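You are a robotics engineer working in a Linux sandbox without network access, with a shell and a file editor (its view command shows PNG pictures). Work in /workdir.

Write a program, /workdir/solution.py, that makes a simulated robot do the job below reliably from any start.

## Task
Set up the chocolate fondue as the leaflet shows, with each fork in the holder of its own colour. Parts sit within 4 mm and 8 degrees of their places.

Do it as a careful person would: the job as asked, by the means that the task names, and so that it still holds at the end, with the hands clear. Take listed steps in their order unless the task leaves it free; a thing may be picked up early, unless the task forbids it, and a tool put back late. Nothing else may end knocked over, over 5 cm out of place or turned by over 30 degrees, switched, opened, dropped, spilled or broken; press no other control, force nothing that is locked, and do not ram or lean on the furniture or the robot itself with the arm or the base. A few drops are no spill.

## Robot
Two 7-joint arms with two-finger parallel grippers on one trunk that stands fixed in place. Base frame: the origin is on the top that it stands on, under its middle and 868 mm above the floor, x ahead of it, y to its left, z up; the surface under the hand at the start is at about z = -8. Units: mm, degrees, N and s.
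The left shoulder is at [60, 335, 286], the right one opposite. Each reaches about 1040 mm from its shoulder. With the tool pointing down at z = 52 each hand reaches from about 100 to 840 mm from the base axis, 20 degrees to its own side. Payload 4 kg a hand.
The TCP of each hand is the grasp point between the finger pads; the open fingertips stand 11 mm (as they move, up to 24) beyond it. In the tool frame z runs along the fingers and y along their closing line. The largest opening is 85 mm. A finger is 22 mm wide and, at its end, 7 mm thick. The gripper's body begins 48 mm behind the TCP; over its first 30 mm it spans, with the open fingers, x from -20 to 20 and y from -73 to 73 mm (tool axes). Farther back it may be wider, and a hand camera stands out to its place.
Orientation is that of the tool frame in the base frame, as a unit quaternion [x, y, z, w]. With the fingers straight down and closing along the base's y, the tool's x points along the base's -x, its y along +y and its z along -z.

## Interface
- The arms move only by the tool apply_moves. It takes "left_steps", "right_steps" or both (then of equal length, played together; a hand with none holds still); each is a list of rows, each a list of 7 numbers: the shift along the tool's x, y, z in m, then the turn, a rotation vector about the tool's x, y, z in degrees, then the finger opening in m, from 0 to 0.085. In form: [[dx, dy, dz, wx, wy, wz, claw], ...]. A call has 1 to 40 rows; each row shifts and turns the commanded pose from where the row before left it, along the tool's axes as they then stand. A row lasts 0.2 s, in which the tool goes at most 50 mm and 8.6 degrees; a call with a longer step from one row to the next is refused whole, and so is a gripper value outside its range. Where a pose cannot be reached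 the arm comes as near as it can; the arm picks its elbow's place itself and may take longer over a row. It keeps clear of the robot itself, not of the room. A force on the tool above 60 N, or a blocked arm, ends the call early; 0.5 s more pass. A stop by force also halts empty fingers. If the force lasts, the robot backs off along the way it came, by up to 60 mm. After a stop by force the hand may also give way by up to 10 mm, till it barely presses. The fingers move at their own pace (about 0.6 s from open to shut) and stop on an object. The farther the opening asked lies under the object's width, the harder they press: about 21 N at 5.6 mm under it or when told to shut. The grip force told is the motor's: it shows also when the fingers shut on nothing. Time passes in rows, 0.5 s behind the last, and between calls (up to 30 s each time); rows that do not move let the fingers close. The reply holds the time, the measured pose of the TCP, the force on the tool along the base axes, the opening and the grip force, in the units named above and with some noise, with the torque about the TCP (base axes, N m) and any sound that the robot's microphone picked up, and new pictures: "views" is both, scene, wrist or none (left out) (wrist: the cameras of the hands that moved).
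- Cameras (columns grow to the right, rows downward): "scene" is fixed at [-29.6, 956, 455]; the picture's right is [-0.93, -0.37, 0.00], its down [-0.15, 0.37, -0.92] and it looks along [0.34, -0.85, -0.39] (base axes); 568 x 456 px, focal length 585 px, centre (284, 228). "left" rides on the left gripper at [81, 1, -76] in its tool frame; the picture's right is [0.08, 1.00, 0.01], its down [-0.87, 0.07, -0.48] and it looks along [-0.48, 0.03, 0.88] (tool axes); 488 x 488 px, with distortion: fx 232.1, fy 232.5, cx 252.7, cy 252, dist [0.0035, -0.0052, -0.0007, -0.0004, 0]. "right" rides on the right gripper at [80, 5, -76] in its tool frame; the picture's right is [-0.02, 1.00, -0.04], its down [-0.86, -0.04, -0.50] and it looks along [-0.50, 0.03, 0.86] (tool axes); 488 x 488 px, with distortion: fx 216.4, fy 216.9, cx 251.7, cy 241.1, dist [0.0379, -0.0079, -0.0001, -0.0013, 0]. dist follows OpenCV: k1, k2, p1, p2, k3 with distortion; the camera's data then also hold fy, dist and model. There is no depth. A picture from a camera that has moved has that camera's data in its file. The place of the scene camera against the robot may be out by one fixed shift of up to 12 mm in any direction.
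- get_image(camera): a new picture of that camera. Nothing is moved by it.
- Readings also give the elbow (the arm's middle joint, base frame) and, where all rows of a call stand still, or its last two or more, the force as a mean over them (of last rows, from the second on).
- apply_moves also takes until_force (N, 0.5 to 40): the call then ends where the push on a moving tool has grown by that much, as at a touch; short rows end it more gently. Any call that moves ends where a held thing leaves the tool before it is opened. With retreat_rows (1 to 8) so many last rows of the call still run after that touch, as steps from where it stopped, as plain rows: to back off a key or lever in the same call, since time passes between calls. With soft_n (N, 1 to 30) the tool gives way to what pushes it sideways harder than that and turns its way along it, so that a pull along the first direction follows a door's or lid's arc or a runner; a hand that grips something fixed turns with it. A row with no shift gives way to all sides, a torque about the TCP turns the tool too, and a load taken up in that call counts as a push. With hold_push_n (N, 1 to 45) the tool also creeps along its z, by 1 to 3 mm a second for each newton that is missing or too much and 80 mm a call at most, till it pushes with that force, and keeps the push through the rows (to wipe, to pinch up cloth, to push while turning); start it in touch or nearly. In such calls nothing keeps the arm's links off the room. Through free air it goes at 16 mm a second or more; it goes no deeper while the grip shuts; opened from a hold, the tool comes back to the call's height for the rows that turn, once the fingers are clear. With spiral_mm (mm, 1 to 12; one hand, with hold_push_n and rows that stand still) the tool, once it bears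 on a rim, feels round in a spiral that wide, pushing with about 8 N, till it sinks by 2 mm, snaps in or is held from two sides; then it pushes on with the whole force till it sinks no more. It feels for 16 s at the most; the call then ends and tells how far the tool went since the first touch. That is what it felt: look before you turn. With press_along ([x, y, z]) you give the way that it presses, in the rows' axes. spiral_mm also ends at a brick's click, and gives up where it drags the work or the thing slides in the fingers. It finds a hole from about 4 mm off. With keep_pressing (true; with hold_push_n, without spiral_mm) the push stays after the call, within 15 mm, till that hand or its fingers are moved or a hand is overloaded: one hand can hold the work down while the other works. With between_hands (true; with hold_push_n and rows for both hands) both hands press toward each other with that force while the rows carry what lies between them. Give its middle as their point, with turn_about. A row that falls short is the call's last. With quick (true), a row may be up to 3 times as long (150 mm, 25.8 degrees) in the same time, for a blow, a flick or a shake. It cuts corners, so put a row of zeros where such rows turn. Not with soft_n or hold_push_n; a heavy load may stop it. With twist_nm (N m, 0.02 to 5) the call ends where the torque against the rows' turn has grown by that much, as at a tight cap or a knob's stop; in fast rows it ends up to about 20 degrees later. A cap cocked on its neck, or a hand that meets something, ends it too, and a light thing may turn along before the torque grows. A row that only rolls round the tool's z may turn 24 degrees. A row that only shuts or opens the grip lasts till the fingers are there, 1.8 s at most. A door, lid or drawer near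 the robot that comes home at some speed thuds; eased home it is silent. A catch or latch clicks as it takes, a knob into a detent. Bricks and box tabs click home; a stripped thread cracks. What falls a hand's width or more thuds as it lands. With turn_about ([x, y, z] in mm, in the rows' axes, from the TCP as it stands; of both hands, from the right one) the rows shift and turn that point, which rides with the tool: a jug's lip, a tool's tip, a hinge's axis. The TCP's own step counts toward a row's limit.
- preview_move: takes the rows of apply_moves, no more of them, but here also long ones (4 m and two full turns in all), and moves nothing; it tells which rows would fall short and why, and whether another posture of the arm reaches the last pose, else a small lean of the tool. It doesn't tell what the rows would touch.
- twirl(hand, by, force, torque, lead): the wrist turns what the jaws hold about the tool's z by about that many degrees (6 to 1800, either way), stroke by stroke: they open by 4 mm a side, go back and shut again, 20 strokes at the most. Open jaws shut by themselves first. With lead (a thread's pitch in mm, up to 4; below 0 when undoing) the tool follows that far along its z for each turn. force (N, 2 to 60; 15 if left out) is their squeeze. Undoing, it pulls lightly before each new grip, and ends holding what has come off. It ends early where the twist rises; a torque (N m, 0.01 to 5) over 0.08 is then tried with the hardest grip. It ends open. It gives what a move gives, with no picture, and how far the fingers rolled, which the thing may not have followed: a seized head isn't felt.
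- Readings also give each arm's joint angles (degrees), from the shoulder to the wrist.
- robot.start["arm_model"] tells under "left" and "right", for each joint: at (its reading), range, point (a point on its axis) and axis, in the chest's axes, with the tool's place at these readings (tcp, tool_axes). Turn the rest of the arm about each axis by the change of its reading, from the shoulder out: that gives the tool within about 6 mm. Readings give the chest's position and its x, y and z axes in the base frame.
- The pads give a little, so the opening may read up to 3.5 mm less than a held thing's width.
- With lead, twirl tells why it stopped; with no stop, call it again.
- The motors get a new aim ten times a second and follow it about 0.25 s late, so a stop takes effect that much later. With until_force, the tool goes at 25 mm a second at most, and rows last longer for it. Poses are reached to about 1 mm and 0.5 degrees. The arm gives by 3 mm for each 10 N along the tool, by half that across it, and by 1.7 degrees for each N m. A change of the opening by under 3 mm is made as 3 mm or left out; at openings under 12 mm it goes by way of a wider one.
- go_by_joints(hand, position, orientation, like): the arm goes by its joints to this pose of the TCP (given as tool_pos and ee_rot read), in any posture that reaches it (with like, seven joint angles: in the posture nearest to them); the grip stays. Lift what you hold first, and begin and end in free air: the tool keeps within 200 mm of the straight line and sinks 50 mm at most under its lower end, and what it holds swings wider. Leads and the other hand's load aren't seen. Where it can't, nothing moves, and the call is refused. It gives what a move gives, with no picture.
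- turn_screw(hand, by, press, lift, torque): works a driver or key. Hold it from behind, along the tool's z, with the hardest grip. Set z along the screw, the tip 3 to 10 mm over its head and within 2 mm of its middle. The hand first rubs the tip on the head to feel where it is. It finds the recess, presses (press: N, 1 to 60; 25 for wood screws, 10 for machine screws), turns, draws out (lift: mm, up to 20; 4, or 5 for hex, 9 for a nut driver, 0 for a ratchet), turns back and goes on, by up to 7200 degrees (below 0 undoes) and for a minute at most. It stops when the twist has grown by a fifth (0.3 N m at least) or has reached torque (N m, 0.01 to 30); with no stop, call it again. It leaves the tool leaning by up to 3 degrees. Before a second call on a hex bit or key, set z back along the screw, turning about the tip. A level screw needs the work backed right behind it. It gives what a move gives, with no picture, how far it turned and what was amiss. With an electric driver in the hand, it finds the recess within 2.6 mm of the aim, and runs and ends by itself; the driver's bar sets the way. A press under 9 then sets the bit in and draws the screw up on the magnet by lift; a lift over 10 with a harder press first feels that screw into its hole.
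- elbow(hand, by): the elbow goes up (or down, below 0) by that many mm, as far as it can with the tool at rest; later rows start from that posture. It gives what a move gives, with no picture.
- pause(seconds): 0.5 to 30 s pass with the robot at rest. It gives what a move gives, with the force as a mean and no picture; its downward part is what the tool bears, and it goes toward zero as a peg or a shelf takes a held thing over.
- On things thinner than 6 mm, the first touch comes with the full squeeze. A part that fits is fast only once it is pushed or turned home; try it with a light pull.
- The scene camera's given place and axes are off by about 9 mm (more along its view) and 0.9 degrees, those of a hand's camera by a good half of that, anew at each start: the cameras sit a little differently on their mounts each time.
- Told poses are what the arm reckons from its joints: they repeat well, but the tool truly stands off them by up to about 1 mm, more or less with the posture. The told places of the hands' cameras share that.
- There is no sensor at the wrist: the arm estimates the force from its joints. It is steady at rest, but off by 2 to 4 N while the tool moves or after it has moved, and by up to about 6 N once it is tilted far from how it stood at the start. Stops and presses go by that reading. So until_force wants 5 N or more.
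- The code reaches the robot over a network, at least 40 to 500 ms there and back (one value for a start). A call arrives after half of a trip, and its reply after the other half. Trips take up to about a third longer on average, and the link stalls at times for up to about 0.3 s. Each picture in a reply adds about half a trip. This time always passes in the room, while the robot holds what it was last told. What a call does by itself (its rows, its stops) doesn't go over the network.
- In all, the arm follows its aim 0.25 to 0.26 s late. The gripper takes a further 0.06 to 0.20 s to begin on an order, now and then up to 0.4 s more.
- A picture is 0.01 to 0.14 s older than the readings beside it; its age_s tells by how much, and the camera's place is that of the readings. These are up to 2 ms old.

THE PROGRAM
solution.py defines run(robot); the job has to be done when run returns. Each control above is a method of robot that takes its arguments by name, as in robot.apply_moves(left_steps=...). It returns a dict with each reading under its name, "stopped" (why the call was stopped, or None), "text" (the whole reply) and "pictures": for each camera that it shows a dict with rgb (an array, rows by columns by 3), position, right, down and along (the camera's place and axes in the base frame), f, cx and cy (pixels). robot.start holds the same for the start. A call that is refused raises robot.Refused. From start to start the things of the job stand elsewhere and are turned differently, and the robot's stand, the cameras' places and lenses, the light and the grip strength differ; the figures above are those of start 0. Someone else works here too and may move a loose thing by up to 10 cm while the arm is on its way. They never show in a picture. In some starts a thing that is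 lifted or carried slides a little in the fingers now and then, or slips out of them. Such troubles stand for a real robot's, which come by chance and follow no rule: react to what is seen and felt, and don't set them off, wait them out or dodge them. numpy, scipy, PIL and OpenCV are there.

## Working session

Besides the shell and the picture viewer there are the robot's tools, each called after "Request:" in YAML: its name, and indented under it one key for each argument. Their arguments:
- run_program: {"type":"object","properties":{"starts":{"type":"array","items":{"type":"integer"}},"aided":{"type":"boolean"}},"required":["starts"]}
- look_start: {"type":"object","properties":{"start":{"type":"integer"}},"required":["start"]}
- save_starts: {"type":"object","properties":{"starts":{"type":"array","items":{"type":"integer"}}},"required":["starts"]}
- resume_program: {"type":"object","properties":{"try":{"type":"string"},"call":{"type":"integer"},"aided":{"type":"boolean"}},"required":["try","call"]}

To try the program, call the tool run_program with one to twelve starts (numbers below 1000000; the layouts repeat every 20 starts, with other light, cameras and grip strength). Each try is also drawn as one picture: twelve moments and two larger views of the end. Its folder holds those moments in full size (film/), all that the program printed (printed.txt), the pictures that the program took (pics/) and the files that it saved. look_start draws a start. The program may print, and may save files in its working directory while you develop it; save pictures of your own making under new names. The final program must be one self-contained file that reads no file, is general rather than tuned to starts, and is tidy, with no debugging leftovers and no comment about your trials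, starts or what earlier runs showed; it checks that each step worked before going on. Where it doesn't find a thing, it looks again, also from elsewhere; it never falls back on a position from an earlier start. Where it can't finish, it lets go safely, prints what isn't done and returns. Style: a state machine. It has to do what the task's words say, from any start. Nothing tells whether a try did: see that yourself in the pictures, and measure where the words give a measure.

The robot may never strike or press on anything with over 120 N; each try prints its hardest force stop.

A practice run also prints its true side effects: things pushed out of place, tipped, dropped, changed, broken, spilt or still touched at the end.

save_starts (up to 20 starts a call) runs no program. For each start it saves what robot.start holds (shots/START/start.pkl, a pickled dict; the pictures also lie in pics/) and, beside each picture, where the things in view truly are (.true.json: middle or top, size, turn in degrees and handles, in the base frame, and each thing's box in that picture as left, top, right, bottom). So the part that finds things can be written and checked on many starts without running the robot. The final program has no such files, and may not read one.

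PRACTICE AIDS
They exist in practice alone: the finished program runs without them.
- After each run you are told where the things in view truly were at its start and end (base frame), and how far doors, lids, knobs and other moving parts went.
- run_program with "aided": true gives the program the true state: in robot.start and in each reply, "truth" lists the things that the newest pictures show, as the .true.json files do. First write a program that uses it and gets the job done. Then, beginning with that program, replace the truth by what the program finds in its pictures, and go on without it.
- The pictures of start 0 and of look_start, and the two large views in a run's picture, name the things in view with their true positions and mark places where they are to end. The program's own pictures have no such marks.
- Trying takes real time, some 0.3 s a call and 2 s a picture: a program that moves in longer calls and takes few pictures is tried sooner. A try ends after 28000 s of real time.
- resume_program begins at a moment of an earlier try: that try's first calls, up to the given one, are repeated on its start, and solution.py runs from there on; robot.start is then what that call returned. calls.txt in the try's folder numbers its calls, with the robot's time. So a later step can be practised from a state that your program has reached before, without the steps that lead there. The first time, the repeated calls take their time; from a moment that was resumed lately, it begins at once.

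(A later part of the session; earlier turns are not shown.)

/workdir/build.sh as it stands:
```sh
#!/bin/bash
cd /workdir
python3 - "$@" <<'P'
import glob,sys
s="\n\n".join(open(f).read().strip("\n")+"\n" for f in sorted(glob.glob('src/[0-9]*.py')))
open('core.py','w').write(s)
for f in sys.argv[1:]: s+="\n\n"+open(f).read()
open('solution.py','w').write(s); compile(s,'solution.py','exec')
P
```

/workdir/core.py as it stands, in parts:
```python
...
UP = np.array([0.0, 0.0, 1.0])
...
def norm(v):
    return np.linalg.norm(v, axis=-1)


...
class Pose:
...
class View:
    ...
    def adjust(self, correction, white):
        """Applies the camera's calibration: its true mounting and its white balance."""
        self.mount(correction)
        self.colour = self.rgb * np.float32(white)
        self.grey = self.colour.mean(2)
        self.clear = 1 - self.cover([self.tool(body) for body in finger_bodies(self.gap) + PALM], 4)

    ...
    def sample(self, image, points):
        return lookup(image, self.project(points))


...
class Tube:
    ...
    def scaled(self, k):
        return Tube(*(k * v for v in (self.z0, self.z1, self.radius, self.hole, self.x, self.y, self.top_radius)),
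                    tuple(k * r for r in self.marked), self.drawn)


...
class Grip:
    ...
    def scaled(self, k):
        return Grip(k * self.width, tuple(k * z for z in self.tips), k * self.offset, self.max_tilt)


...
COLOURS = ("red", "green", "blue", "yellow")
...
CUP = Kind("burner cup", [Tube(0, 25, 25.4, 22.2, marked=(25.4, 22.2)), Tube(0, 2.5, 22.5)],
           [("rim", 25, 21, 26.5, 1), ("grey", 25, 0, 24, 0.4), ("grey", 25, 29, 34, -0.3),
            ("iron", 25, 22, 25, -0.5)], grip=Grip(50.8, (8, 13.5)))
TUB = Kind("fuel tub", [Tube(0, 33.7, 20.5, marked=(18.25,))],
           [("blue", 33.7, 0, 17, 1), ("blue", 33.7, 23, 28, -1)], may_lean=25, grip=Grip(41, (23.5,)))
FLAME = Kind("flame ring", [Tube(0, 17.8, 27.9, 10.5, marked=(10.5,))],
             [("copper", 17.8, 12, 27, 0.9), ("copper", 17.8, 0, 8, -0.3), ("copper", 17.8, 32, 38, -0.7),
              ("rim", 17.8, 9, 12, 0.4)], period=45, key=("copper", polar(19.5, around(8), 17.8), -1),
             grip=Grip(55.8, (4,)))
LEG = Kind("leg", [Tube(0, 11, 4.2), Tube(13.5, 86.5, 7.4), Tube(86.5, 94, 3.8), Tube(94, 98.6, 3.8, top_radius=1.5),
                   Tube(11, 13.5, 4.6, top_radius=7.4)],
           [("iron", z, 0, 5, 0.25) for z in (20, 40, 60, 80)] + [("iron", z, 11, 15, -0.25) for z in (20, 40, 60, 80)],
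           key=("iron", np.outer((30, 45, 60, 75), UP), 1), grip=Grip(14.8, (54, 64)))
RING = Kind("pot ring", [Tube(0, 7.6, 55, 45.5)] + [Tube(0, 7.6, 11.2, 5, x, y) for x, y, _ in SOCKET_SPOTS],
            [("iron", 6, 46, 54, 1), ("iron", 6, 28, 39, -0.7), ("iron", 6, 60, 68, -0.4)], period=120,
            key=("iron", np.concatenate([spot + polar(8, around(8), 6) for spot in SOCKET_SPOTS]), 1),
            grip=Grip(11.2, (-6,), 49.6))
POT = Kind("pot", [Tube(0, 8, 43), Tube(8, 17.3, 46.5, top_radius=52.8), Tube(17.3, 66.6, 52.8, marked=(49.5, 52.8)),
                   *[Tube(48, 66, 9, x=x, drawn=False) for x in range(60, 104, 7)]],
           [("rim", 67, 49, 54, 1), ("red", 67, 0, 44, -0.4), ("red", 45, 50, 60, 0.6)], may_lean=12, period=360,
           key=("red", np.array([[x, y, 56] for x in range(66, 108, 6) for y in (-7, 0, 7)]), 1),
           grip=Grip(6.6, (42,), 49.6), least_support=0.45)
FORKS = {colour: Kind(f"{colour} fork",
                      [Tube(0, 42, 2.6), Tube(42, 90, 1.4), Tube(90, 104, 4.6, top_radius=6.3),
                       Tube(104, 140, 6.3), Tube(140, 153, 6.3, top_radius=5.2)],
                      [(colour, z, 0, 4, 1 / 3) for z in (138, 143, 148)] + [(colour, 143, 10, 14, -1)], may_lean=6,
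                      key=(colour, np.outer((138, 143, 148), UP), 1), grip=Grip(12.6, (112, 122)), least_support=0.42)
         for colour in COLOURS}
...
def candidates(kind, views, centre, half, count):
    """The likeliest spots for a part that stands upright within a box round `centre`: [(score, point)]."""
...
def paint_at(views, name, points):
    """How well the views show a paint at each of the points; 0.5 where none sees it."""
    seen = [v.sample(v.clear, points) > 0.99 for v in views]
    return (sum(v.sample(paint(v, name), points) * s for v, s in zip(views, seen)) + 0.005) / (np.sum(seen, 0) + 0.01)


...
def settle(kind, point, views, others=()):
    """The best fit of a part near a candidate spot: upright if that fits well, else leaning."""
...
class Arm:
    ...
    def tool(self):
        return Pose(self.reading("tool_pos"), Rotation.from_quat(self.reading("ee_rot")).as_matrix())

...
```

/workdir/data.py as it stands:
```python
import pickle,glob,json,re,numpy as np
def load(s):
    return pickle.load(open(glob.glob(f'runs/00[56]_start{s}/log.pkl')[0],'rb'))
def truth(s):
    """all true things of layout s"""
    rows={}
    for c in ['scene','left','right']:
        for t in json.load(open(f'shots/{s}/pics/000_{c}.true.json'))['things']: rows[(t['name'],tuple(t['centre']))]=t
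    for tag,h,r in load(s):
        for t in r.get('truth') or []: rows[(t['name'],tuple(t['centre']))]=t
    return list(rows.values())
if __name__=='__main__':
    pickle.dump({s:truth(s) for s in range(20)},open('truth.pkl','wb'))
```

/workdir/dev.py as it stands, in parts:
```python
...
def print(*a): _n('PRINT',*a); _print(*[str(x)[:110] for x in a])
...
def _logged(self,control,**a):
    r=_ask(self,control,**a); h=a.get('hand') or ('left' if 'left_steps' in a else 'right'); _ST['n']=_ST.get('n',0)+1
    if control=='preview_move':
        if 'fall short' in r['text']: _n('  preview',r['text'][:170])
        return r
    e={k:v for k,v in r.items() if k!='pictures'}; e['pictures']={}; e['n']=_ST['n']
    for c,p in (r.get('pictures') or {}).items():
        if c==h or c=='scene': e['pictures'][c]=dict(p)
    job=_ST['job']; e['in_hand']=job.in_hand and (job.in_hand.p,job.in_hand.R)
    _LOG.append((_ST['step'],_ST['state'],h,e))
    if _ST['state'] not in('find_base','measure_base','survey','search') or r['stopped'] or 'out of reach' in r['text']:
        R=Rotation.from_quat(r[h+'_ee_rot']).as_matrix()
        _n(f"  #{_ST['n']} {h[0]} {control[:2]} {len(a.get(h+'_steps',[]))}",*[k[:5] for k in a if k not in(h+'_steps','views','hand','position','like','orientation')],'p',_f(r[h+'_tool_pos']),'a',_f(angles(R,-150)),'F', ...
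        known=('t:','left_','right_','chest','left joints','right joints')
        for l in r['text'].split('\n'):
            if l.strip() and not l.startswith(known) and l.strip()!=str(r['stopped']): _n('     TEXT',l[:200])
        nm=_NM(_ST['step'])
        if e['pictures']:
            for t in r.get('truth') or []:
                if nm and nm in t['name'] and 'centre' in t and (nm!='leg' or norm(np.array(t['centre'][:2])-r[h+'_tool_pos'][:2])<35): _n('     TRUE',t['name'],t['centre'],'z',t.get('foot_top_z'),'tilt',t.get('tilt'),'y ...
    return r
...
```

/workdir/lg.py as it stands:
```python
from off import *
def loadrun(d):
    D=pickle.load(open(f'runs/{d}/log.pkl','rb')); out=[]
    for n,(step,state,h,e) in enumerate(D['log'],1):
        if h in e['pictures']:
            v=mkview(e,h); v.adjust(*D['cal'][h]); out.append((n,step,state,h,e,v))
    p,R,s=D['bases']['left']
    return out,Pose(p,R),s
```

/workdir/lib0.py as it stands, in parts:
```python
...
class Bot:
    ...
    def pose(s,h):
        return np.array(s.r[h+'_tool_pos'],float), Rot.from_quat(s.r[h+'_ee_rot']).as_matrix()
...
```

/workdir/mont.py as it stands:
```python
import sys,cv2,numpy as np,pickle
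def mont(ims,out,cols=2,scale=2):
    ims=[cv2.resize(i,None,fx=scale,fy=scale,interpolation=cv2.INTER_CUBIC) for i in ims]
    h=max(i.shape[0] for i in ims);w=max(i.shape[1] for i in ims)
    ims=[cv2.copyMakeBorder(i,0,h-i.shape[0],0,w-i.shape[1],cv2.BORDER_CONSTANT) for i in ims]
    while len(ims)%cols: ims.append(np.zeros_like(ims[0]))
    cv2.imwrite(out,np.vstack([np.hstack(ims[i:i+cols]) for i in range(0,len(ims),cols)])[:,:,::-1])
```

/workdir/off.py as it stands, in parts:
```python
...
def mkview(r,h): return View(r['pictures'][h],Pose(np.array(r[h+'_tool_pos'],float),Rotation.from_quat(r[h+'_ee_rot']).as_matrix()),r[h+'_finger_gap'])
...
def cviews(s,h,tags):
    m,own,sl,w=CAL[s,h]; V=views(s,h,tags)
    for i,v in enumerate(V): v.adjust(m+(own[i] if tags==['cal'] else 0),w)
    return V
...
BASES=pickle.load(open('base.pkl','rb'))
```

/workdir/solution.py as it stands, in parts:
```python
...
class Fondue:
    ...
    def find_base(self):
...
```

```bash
    g.__name__=name; setattr(Fondue,name,g)
for _name in 'find_base measure_base survey search choose approach grasp lift carry seat release verify recover audit finish'.split():
    if hasattr(Fondue,_name): _wrap(_name)
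_fit=fit
def fit(kind,pose,views,*a,**k):
    r=_fit(kind,pose,views,*a,**k)
    if _ST['state'] not in('survey','measure_base','search'): _n(f'   fit {kind.name} v{len(views)} sup {r.support:.2f} n {r.count} ok {int(convincing(kind,r,views))} d',_f(r.pose.p-pose.p),'rot',_f(rotvec(r.pose.R@pose.R.T)),'->',_ps(r.pose))
    return r
_seen=Base.seen_in
def _s(self,view,*a,**k):
    r=_seen(self,view,*a,**k); _n('   base seen',None if r is None else (_f(r.p-self.pose.p,2),round(float(r.yaw-self.pose.yaw),2))); return r
Base.seen_in=_s
def run(robot):
    job=_ST['job']=Fondue(robot); job.MOST_SETBACKS=6
    try: job.run()
    except Exception: _n(_tb.format_exc()); _print(_tb.format_exc()[-600:])
    finally:
        open('log.txt','w').write('\n'.join(_TXT)+'\n')
        _pk.dump(dict(log=_LOG,cal={h:(a.mounting,a.white) for h,a in job.arms.items()},bases={h:(b.pose.p,b.pose.R,b.size) for h,b in job.bases.items()}),open('log.pkl','wb'))
P
./build.sh dev.py && python3 -c "import solution" && cat > t9.py <<'P'
from off import *
import time,sys
F=pickle.load(open('fits.pkl','rb')); FX=pickle.load(open('fx.pkl','rb'))
class L: reply=None
names=[(CUP,'cup','left'),(TUB,'fuel','left'),(FLAME,'flame','left'),(LEG,'leg','left'),(RING,'pot ring','left'),(POT,'chocolate pot','right')]+[(FORKS[c],c+' dip','right') for c in COLOURS]
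for s in range(20):
    b=Base.__new__(Base); b.pose,b.size=BASES[s,'left']
    loose=[Item(k.scaled(b.size),f.pose) for k,n,h in names for f in F[s,n]]; placed=[]
    b.holders=dict(red=HOLDER_SPOTS[1],yellow=HOLDER_SPOTS[0],green=HOLDER_SPOTS[2],blue=HOLDER_SPOTS[3]); o=[]; t0=time.time()
    for st in leaflet_steps(b):
        it=[i for i in loose if i.kind.name==st.kind.name][0]
        loose=[i for i in loose if i is not it]
        if st.kind.name in (CUP.name,TUB.name,FLAME.name,RING.name) or len(sys.argv)>1:
          T=Terrain(b.ground(),[Item(BASE.scaled(b.size),b.pose),FX[s][0],Item(BOARD_FITTINGS.scaled(b.size),b.pose.moved(-18.2*b.size*UP))]+loose+placed); q=[]
          for h in ('left','right'):
            arm=Arm(L,h)
            P=plan_grasps(arm,it,T,[b.pose@Pose(st.spot,spin(y)) for y in np.arange(0,360,st.kind.period or 15)],[])
            p=min(P,key=lambda p:p.cost,default=None)
            q.append(f'{p.cost:.0f}({angles(p.held.R)[1]:.0f})' if p else '--')
          o.append(st.name[:4]+' '+'/'.join(q))
        placed.append(Item(it.kind,b.pose@Pose(st.spot)))
    print(s,'  '.join(o),f'{time.time()-t0:.0f}s',flush=True)
P
time python3 t9.py
```

```text
0 burn --/15(5)  fuel 13(-10)/16(-30)  flam 18(15)/15(-25)  pot  12(-10)/12(-15) 3s
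1 burn 33(15)/14(0)  fuel 42(-20)/--  flam 23(25)/14(-15)  pot  12(-10)/14(-15) 2s
2 burn --/14(-5)  fuel 13(-10)/20(-40)  flam 16(15)/14(-20)  pot  12(-10)/13(-20) 2s
3 burn 20(15)/10(0)  fuel 16(20)/9(0)  flam 30(25)/20(-25)  pot  17(-5)/11(-10) 3s
4 burn 22(25)/12(5)  fuel 14(15)/9(-5)  flam 16(15)/11(-10)  pot  14(-20)/10(-10) 3s
5 burn 17(-10)/12(-5)  fuel 12(-10)/11(-15)  flam 16(15)/10(0)  pot  11(-5)/10(0) 4s
6 burn 18(20)/10(0)  fuel 12(10)/9(0)  flam 12(-15)/13(-20)  pot  12(-10)/10(0) 3s
7 burn 24(15)/11(5)  fuel 16(20)/10(-10)  flam 16(15)/14(-25)  pot  11(-10)/12(-15) 3s
8 burn 13(10)/11(5)  fuel 16(20)/10(-5)  flam 42(40)/31(-40)  pot  13(-5)/10(0) 3s
9 burn 17(10)/10(0)  fuel 14(15)/10(0)  flam 20(20)/11(-10)  pot  12(-5)/10(-5) 3s
10 burn 18(20)/11(-10)  fuel 17(15)/10(-5)  flam 24(15)/12(-10)  pot  13(-10)/10(-5) 3s
11 burn 11(-10)/11(-10)  fuel 26(10)/24(-40)  flam 14(15)/10(0)  pot  11(-5)/10(0) 3s
12 burn 22(10)/12(0)  fuel 15(15)/10(0)  flam 18(20)/11(-10)  pot  13(10)/10(0) 3s
13 burn 19(20)/11(-5)  fuel 26(-20)/--  flam 23(20)/10(0)  pot  13(0)/13(-15) 3s
14 burn 15(10)/11(5)  fuel 16(15)/10(0)  flam 13(-15)/11(-5)  pot  11(-5)/10(0) 3s
15 burn 22(-20)/11(5)  fuel 20(20)/11(0)  flam 21(10)/15(-25)  pot  13(10)/16(-25) 3s
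16 burn 15(15)/10(-5)  fuel 13(-10)/14(-25)  flam 13(-15)/14(-25)  pot  13(10)/10(5) 3s
17 burn 14(15)/14(-25)  fuel 17(20)/10(-5)  flam 13(10)/17(-30)  pot  12(-10)/11(-15) 3s
18 burn 17(15)/11(-10)  fuel 17(20)/9(0)  flam 17(-10)/10(0)  pot  13(-5)/10(-5) 3s
19 burn 26(25)/18(-20)  fuel 26(15)/12(5)  flam 14(-10)/16(-30)  pot  14(15)/10(0) 3s
real	0m59.207s
user	1m6.403s
sys	0m0.653s
```

```bash
cd /workdir && ./build.sh dev.py && wc -l solution.py
```

```text
1530 solution.py
```

Request:
run_program:
  starts: [0,1,2,8]
  aided: true

```text
start 0: the program ran to its end; ended at 645 s after 240 calls; force stops 0; side effects: none; picture: runs/010_start0/film.png
truly, at the start (base frame, mm): burner cup middle [225.0, 268.0, 16.0], turned 160.0 degrees; fuel paste tub middle [269.0, 489.0, 20.0], turned 49.0 degrees; flame ring middle [203.0, 465.0, 13.0], turned -59.0 degrees; iron leg middle [261.0, 240.0, 53.0], turned -100.0 degrees; iron leg middle [313.0, 238.0, 53.0], turned -110.0 degrees; iron leg middle [378.0, 233.0, 53.0], turned -121.0 degrees; pot ring middle [318.0, 389.0, 19.0], turned 20.0 degrees; chocolate pot middle [452.0, -234.0, 37.0], turned 86.0 degrees; green dipping fork middle [241.0, -126.0, 80.0], turned 170.0 degrees; red dipping fork middle [244.0, -185.0, 80.0], turned -87.0 degrees; nutcracker lever middle [639.0, 396.0, 211.0], turned to -0.0 degrees (shut 0.0, open 62.0); citrus press lever middle [630.0, 646.0, 332.0], turned to -0.0 degrees (shut 0.0, open 65.0); granite base middle [283.0, 75.0, 32.0], turned -87.0 degrees; leaflet middle [586.0, 79.0, 124.0], turned -89.0 degrees; fondue board middle [303.0, 76.0, 17.0], turned -87.0 degrees; orange half middle [338.0, 599.0, 22.0], turned 93.0 degrees
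truly, at the end (base frame, mm): burner cup middle [225.0, 268.0, 16.0], turned 160.0 degrees; fuel paste tub middle [269.0, 489.0, 20.0], turned 49.0 degrees; flame ring middle [203.0, 465.0, 13.0], turned -59.0 degrees; iron leg middle [261.0, 240.0, 53.0], turned -100.0 degrees; iron leg middle [313.0, 238.0, 53.0], turned -110.0 degrees; iron leg middle [378.0, 233.0, 53.0], turned -121.0 degrees; pot ring middle [318.0, 389.0, 19.0], turned 20.0 degrees; chocolate pot middle [452.0, -234.0, 37.0], turned 86.0 degrees; green dipping fork middle [241.0, -126.0, 80.0], turned 170.0 degrees; red dipping fork middle [244.0, -185.0, 80.0], turned -87.0 degrees; blue dipping fork middle [248.0, -244.0, 80.0], turned -87.0 degrees; yellow dipping fork middle [251.0, -303.0, 80.0], turned -87.0 degrees; juice glass middle [217.0, 682.0, 33.0], turned 93.0 degrees
truly, parts that move: nutcracker lever turns from 0 (shut) to 62 (open) degrees: -0 at the start, -0 to -0 on the way, -0 at the end; citrus press lever turns from 0 (shut) to 65 (open) degrees: -0 at the start, -0 to -0 on the way, -0 at the end; oat flaker crank turns from 0 (shut) to 360 (open) degrees: 0 at the start, 0 to 0 on the way, 0 at the end
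burner cup: the yellow fork is not where it was
burner cup: the yellow fork is not where it was
burner cup: the yellow fork is not where it was
burner cup: the yellow fork is not where it was
burner cup: the yellow fork is not where it was
burner cup: the yellow fork is not where it was
Not done: burner cup, fuel tub, flame ring, leg 1, leg 2, leg 3, pot ring, pot, red fork, yellow fork, green f

start 1: the program ran to its end; ended at 529 s after 187 calls; force stops 0; side effects: none; picture: runs/010_start1/film.png
truly, at the start (base frame, mm): burner cup middle [207.0, 242.0, 15.0], turned 83.0 degrees; fuel paste tub middle [203.0, 497.0, 13.0], turned 36.0 degrees; flame ring middle [191.0, 373.0, 11.0], turned 109.0 degrees; iron leg middle [261.0, 229.0, 51.0], turned -85.0 degrees; iron leg middle [314.0, 234.0, 51.0], turned -143.0 degrees; iron leg middle [366.0, 220.0, 51.0], turned -175.0 degrees; pot ring middle [312.0, 370.0, 18.0], turned 128.0 degrees; chocolate pot middle [345.0, -201.0, 35.0], turned -21.0 degrees; green dipping fork middle [237.0, -138.0, 77.0], turned -85.0 degrees; red dipping fork middle [242.0, -196.0, 77.0], turned 99.0 degrees; blue dipping fork middle [248.0, -254.0, 77.0], turned -85.0 degrees; yellow dipping fork middle [253.0, -312.0, 77.0], turned -85.0 degrees; leaflet middle [569.0, 93.0, 123.0], turned -83.0 degrees; granite base middle [272.0, 60.0, 30.0], turned -85.0 degrees; fondue board middle [291.0, 62.0, 16.0], turned -85.0 degrees; citrus press lever middle [595.0, 642.0, 317.0], turned to -0.0 degrees (shut 0.0, open 65.0)
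truly, at the end (base frame, mm): burner cup middle [207.0, 242.0, 15.0], turned 83.0 degrees; fuel paste tub middle [203.0, 497.0, 13.0], turned 36.0 degrees; flame ring middle [191.0, 373.0, 11.0], turned 109.0 degrees; iron leg middle [261.0, 229.0, 51.0], turned -85.0 degrees; iron leg middle [314.0, 234.0, 51.0], turned -143.0 degrees; iron leg middle [366.0, 220.0, 51.0], turned -175.0 degrees; pot ring middle [312.0, 370.0, 18.0], turned 128.0 degrees; chocolate pot middle [345.0, -201.0, 35.0], turned -21.0 degrees; green dipping fork middle [237.0, -138.0, 77.0], turned -85.0 degrees; red dipping fork middle [242.0, -196.0, 77.0], turned 99.0 degrees; blue dipping fork middle [248.0, -254.0, 77.0], turned -85.0 degrees; yellow dipping fork middle [253.0, -312.0, 77.0], turned -85.0 degrees; juice glass middle [185.0, 665.0, 31.0], turned 95.0 degrees; orange half middle [293.0, 746.0, 20.0], turned 95.0 degrees
truly, parts that move: citrus press lever turns from 0 (shut) to 65 (open) degrees: -0 at the start, -0 to -0 on the way, -0 at the end; nutcracker lever turns from 0 (shut) to 62 (open) degrees: -0 at the start, -0 to -0 on the way, -0 at the end; oat flaker crank turns from 0 (shut) to 360 (open) degrees: 0 at the start, 0 to 0 on the way, 0 at the end
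burner cup: the yellow fork is not where it was
burner cup: the yellow fork is not where it was
burner cup: the yellow fork is not where it was
burner cup: the red fork is not where it was
burner cup: the red fork is not where it was
burner cup: the yellow fork is not where it was
Not done: burner cup, fuel tub, flame ring, leg 1, leg 2, leg 3, pot ring, pot, red fork, yellow fork, green f

start 2: the program ran to its end; ended at 609 s after 236 calls; force stops 0; side effects: none; picture: runs/010_start2/film.png
truly, at the start (base frame, mm): burner cup middle [217.0, 314.0, 15.0], turned -118.0 degrees; fuel paste tub middle [254.0, 547.0, 19.0], turned 75.0 degrees; flame ring middle [225.0, 437.0, 12.0], turned -139.0 degrees; iron leg middle [268.0, 307.0, 51.0], turned 104.0 degrees; iron leg middle [339.0, 324.0, 51.0], turned -35.0 degrees; iron leg middle [375.0, 297.0, 51.0], turned 120.0 degrees; pot ring middle [347.0, 422.0, 18.0], turned -86.0 degrees; chocolate pot middle [397.0, -228.0, 36.0], turned 64.0 degrees; green dipping fork middle [256.0, -76.0, 78.0], turned -86.0 degrees; red dipping fork middle [260.0, -135.0, 78.0], turned -86.0 degrees; blue dipping fork middle [264.0, -193.0, 78.0], turned -86.0 degrees; yellow dipping fork middle [269.0, -252.0, 78.0], turned -86.0 degrees; granite base middle [296.0, 124.0, 31.0], turned -86.0 degrees; leaflet middle [579.0, 85.0, 123.0], turned -88.0 degrees; fondue board middle [315.0, 125.0, 16.0], turned -86.0 degrees; nutcracker lever middle [649.0, 450.0, 216.0], turned to -0.0 degrees (shut 0.0, open 62.0)
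truly, at the end (base frame, mm): burner cup middle [297.0, 124.0, 33.0], turned -119.0 degrees; flame ring middle [299.0, 122.0, 55.0], turned 133.0 degrees; iron leg middle [268.0, 307.0, 51.0], turned 104.0 degrees; iron leg middle [339.0, 324.0, 51.0], turned -35.0 degrees; iron leg middle [375.0, 297.0, 51.0], turned 120.0 degrees; pot ring middle [347.0, 422.0, 18.0], turned -86.0 degrees; chocolate pot middle [397.0, -228.0, 36.0], turned 64.0 degrees; green dipping fork middle [256.0, -76.0, 78.0], turned -86.0 degrees; red dipping fork middle [260.0, -135.0, 78.0], turned -86.0 degrees; blue dipping fork middle [264.0, -193.0, 78.0], turned -86.0 degrees; yellow dipping fork middle [269.0, -252.0, 78.0], turned -86.0 degrees; juice glass middle [222.0, 730.0, 31.0], turned 94.0 degrees; juice glass middle [229.0, 630.0, 31.0], turned 94.0 degrees; orange half middle [332.0, 806.0, 21.0], turned 94.0 degrees; raclette pan middle [124.0, 925.0, 1.0], turned 4.0 degrees; orange half middle [337.0, 727.0, 21.0], turned 94.0 degrees
truly, parts that move: nutcracker lever turns from 0 (shut) to 62 (open) degrees: -0 at the start, -0 to -0 on the way, -0 at the end; citrus press lever turns from 0 (shut) to 65 (open) degrees: -0 at the start, -0 to -0 on the way, -0 at the end; nut mill crank turns from 0 (shut) to 360 (open) degrees: 0 at the start, 0 to 0 on the way, 0 at the end; oat flaker crank turns from 0 (shut) to 360 (open) degrees: 0 at the start, 0 to 0 on the way, 0 at the end
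flame ring: it does not sit in its place
flame ring: not found
Not done: flame ring, leg 1, leg 2, leg 3, pot ring, pot, red fork, yellow fork, green fork, blue fork

start 8: the program ran to its end; ended at 600 s after 213 calls; force stops 0; side effects: none; picture: runs/010_start8/film.png
truly, at the start (base frame, mm): burner cup middle [210.0, 111.0, 15.0], turned -80.0 degrees; fuel paste tub middle [180.0, 204.0, 19.0], turned -81.0 degrees; flame ring middle [167.0, 341.0, 12.0], turned -156.0 degrees; iron leg middle [297.0, 102.0, 50.0], turned -163.0 degrees; iron leg middle [331.0, 139.0, 50.0], turned 98.0 degrees; iron leg middle [397.0, 103.0, 50.0], turned 55.0 degrees; pot ring middle [331.0, 235.0, 18.0], turned -83.0 degrees; chocolate pot middle [385.0, -274.0, 35.0], turned 128.0 degrees; green dipping fork middle [267.0, -248.0, 76.0], turned -83.0 degrees; red dipping fork middle [273.0, -304.0, 76.0], turned -83.0 degrees; blue dipping fork middle [280.0, -361.0, 76.0], turned -83.0 degrees; yellow dipping fork middle [287.0, -417.0, 76.0], turned -83.0 degrees; nutcracker lever middle [631.0, 288.0, 217.0], turned to -0.0 degrees (shut 0.0, open 62.0); leaflet middle [587.0, -99.0, 124.0], turned -90.0 degrees; granite base middle [295.0, -55.0, 30.0], turned -83.0 degrees; fondue board middle [314.0, -52.0, 16.0], turned -83.0 degrees
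truly, at the end (base frame, mm): burner cup middle [210.0, 111.0, 15.0], turned -80.0 degrees; fuel paste tub middle [180.0, 204.0, 19.0], turned -81.0 degrees; flame ring middle [167.0, 341.0, 12.0], turned -156.0 degrees; iron leg middle [297.0, 102.0, 50.0], turned -163.0 degrees; iron leg middle [331.0, 139.0, 50.0], turned 98.0 degrees; iron leg middle [397.0, 103.0, 50.0], turned 55.0 degrees; pot ring middle [331.0, 235.0, 18.0], turned -83.0 degrees; chocolate pot middle [385.0, -274.0, 35.0], turned 128.0 degrees; green dipping fork middle [267.0, -248.0, 76.0], turned -83.0 degrees; red dipping fork middle [273.0, -304.0, 76.0], turned -83.0 degrees; blue dipping fork middle [280.0, -361.0, 76.0], turned -83.0 degrees; yellow dipping fork middle [287.0, -417.0, 76.0], turned -83.0 degrees
truly, parts that move: nutcracker lever turns from 0 (shut) to 62 (open) degrees: -0 at the start, -0 to -0 on the way, -0 at the end; citrus press lever turns from 0 (shut) to 65 (open) degrees: -0 at the start, -0 to -0 on the way, -0 at the end; oat flaker crank turns from 0 (shut) to 360 (open) degrees: 0 at the start, 0 to 0 on the way, 0 at the end
burner cup: the fuel tub is not where it was
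burner cup: the yellow fork is not where it was
burner cup: the yellow fork is not where it was
burner cup: the yellow fork is not where it was
burner cup: the yellow fork is not where it was
burner cup: the yellow fork is not where it was
Not done: burner cup, fuel tub, flame ring, leg 1, leg 2, leg 3, pot ring, pot, red fork, yellow fork, green f
```

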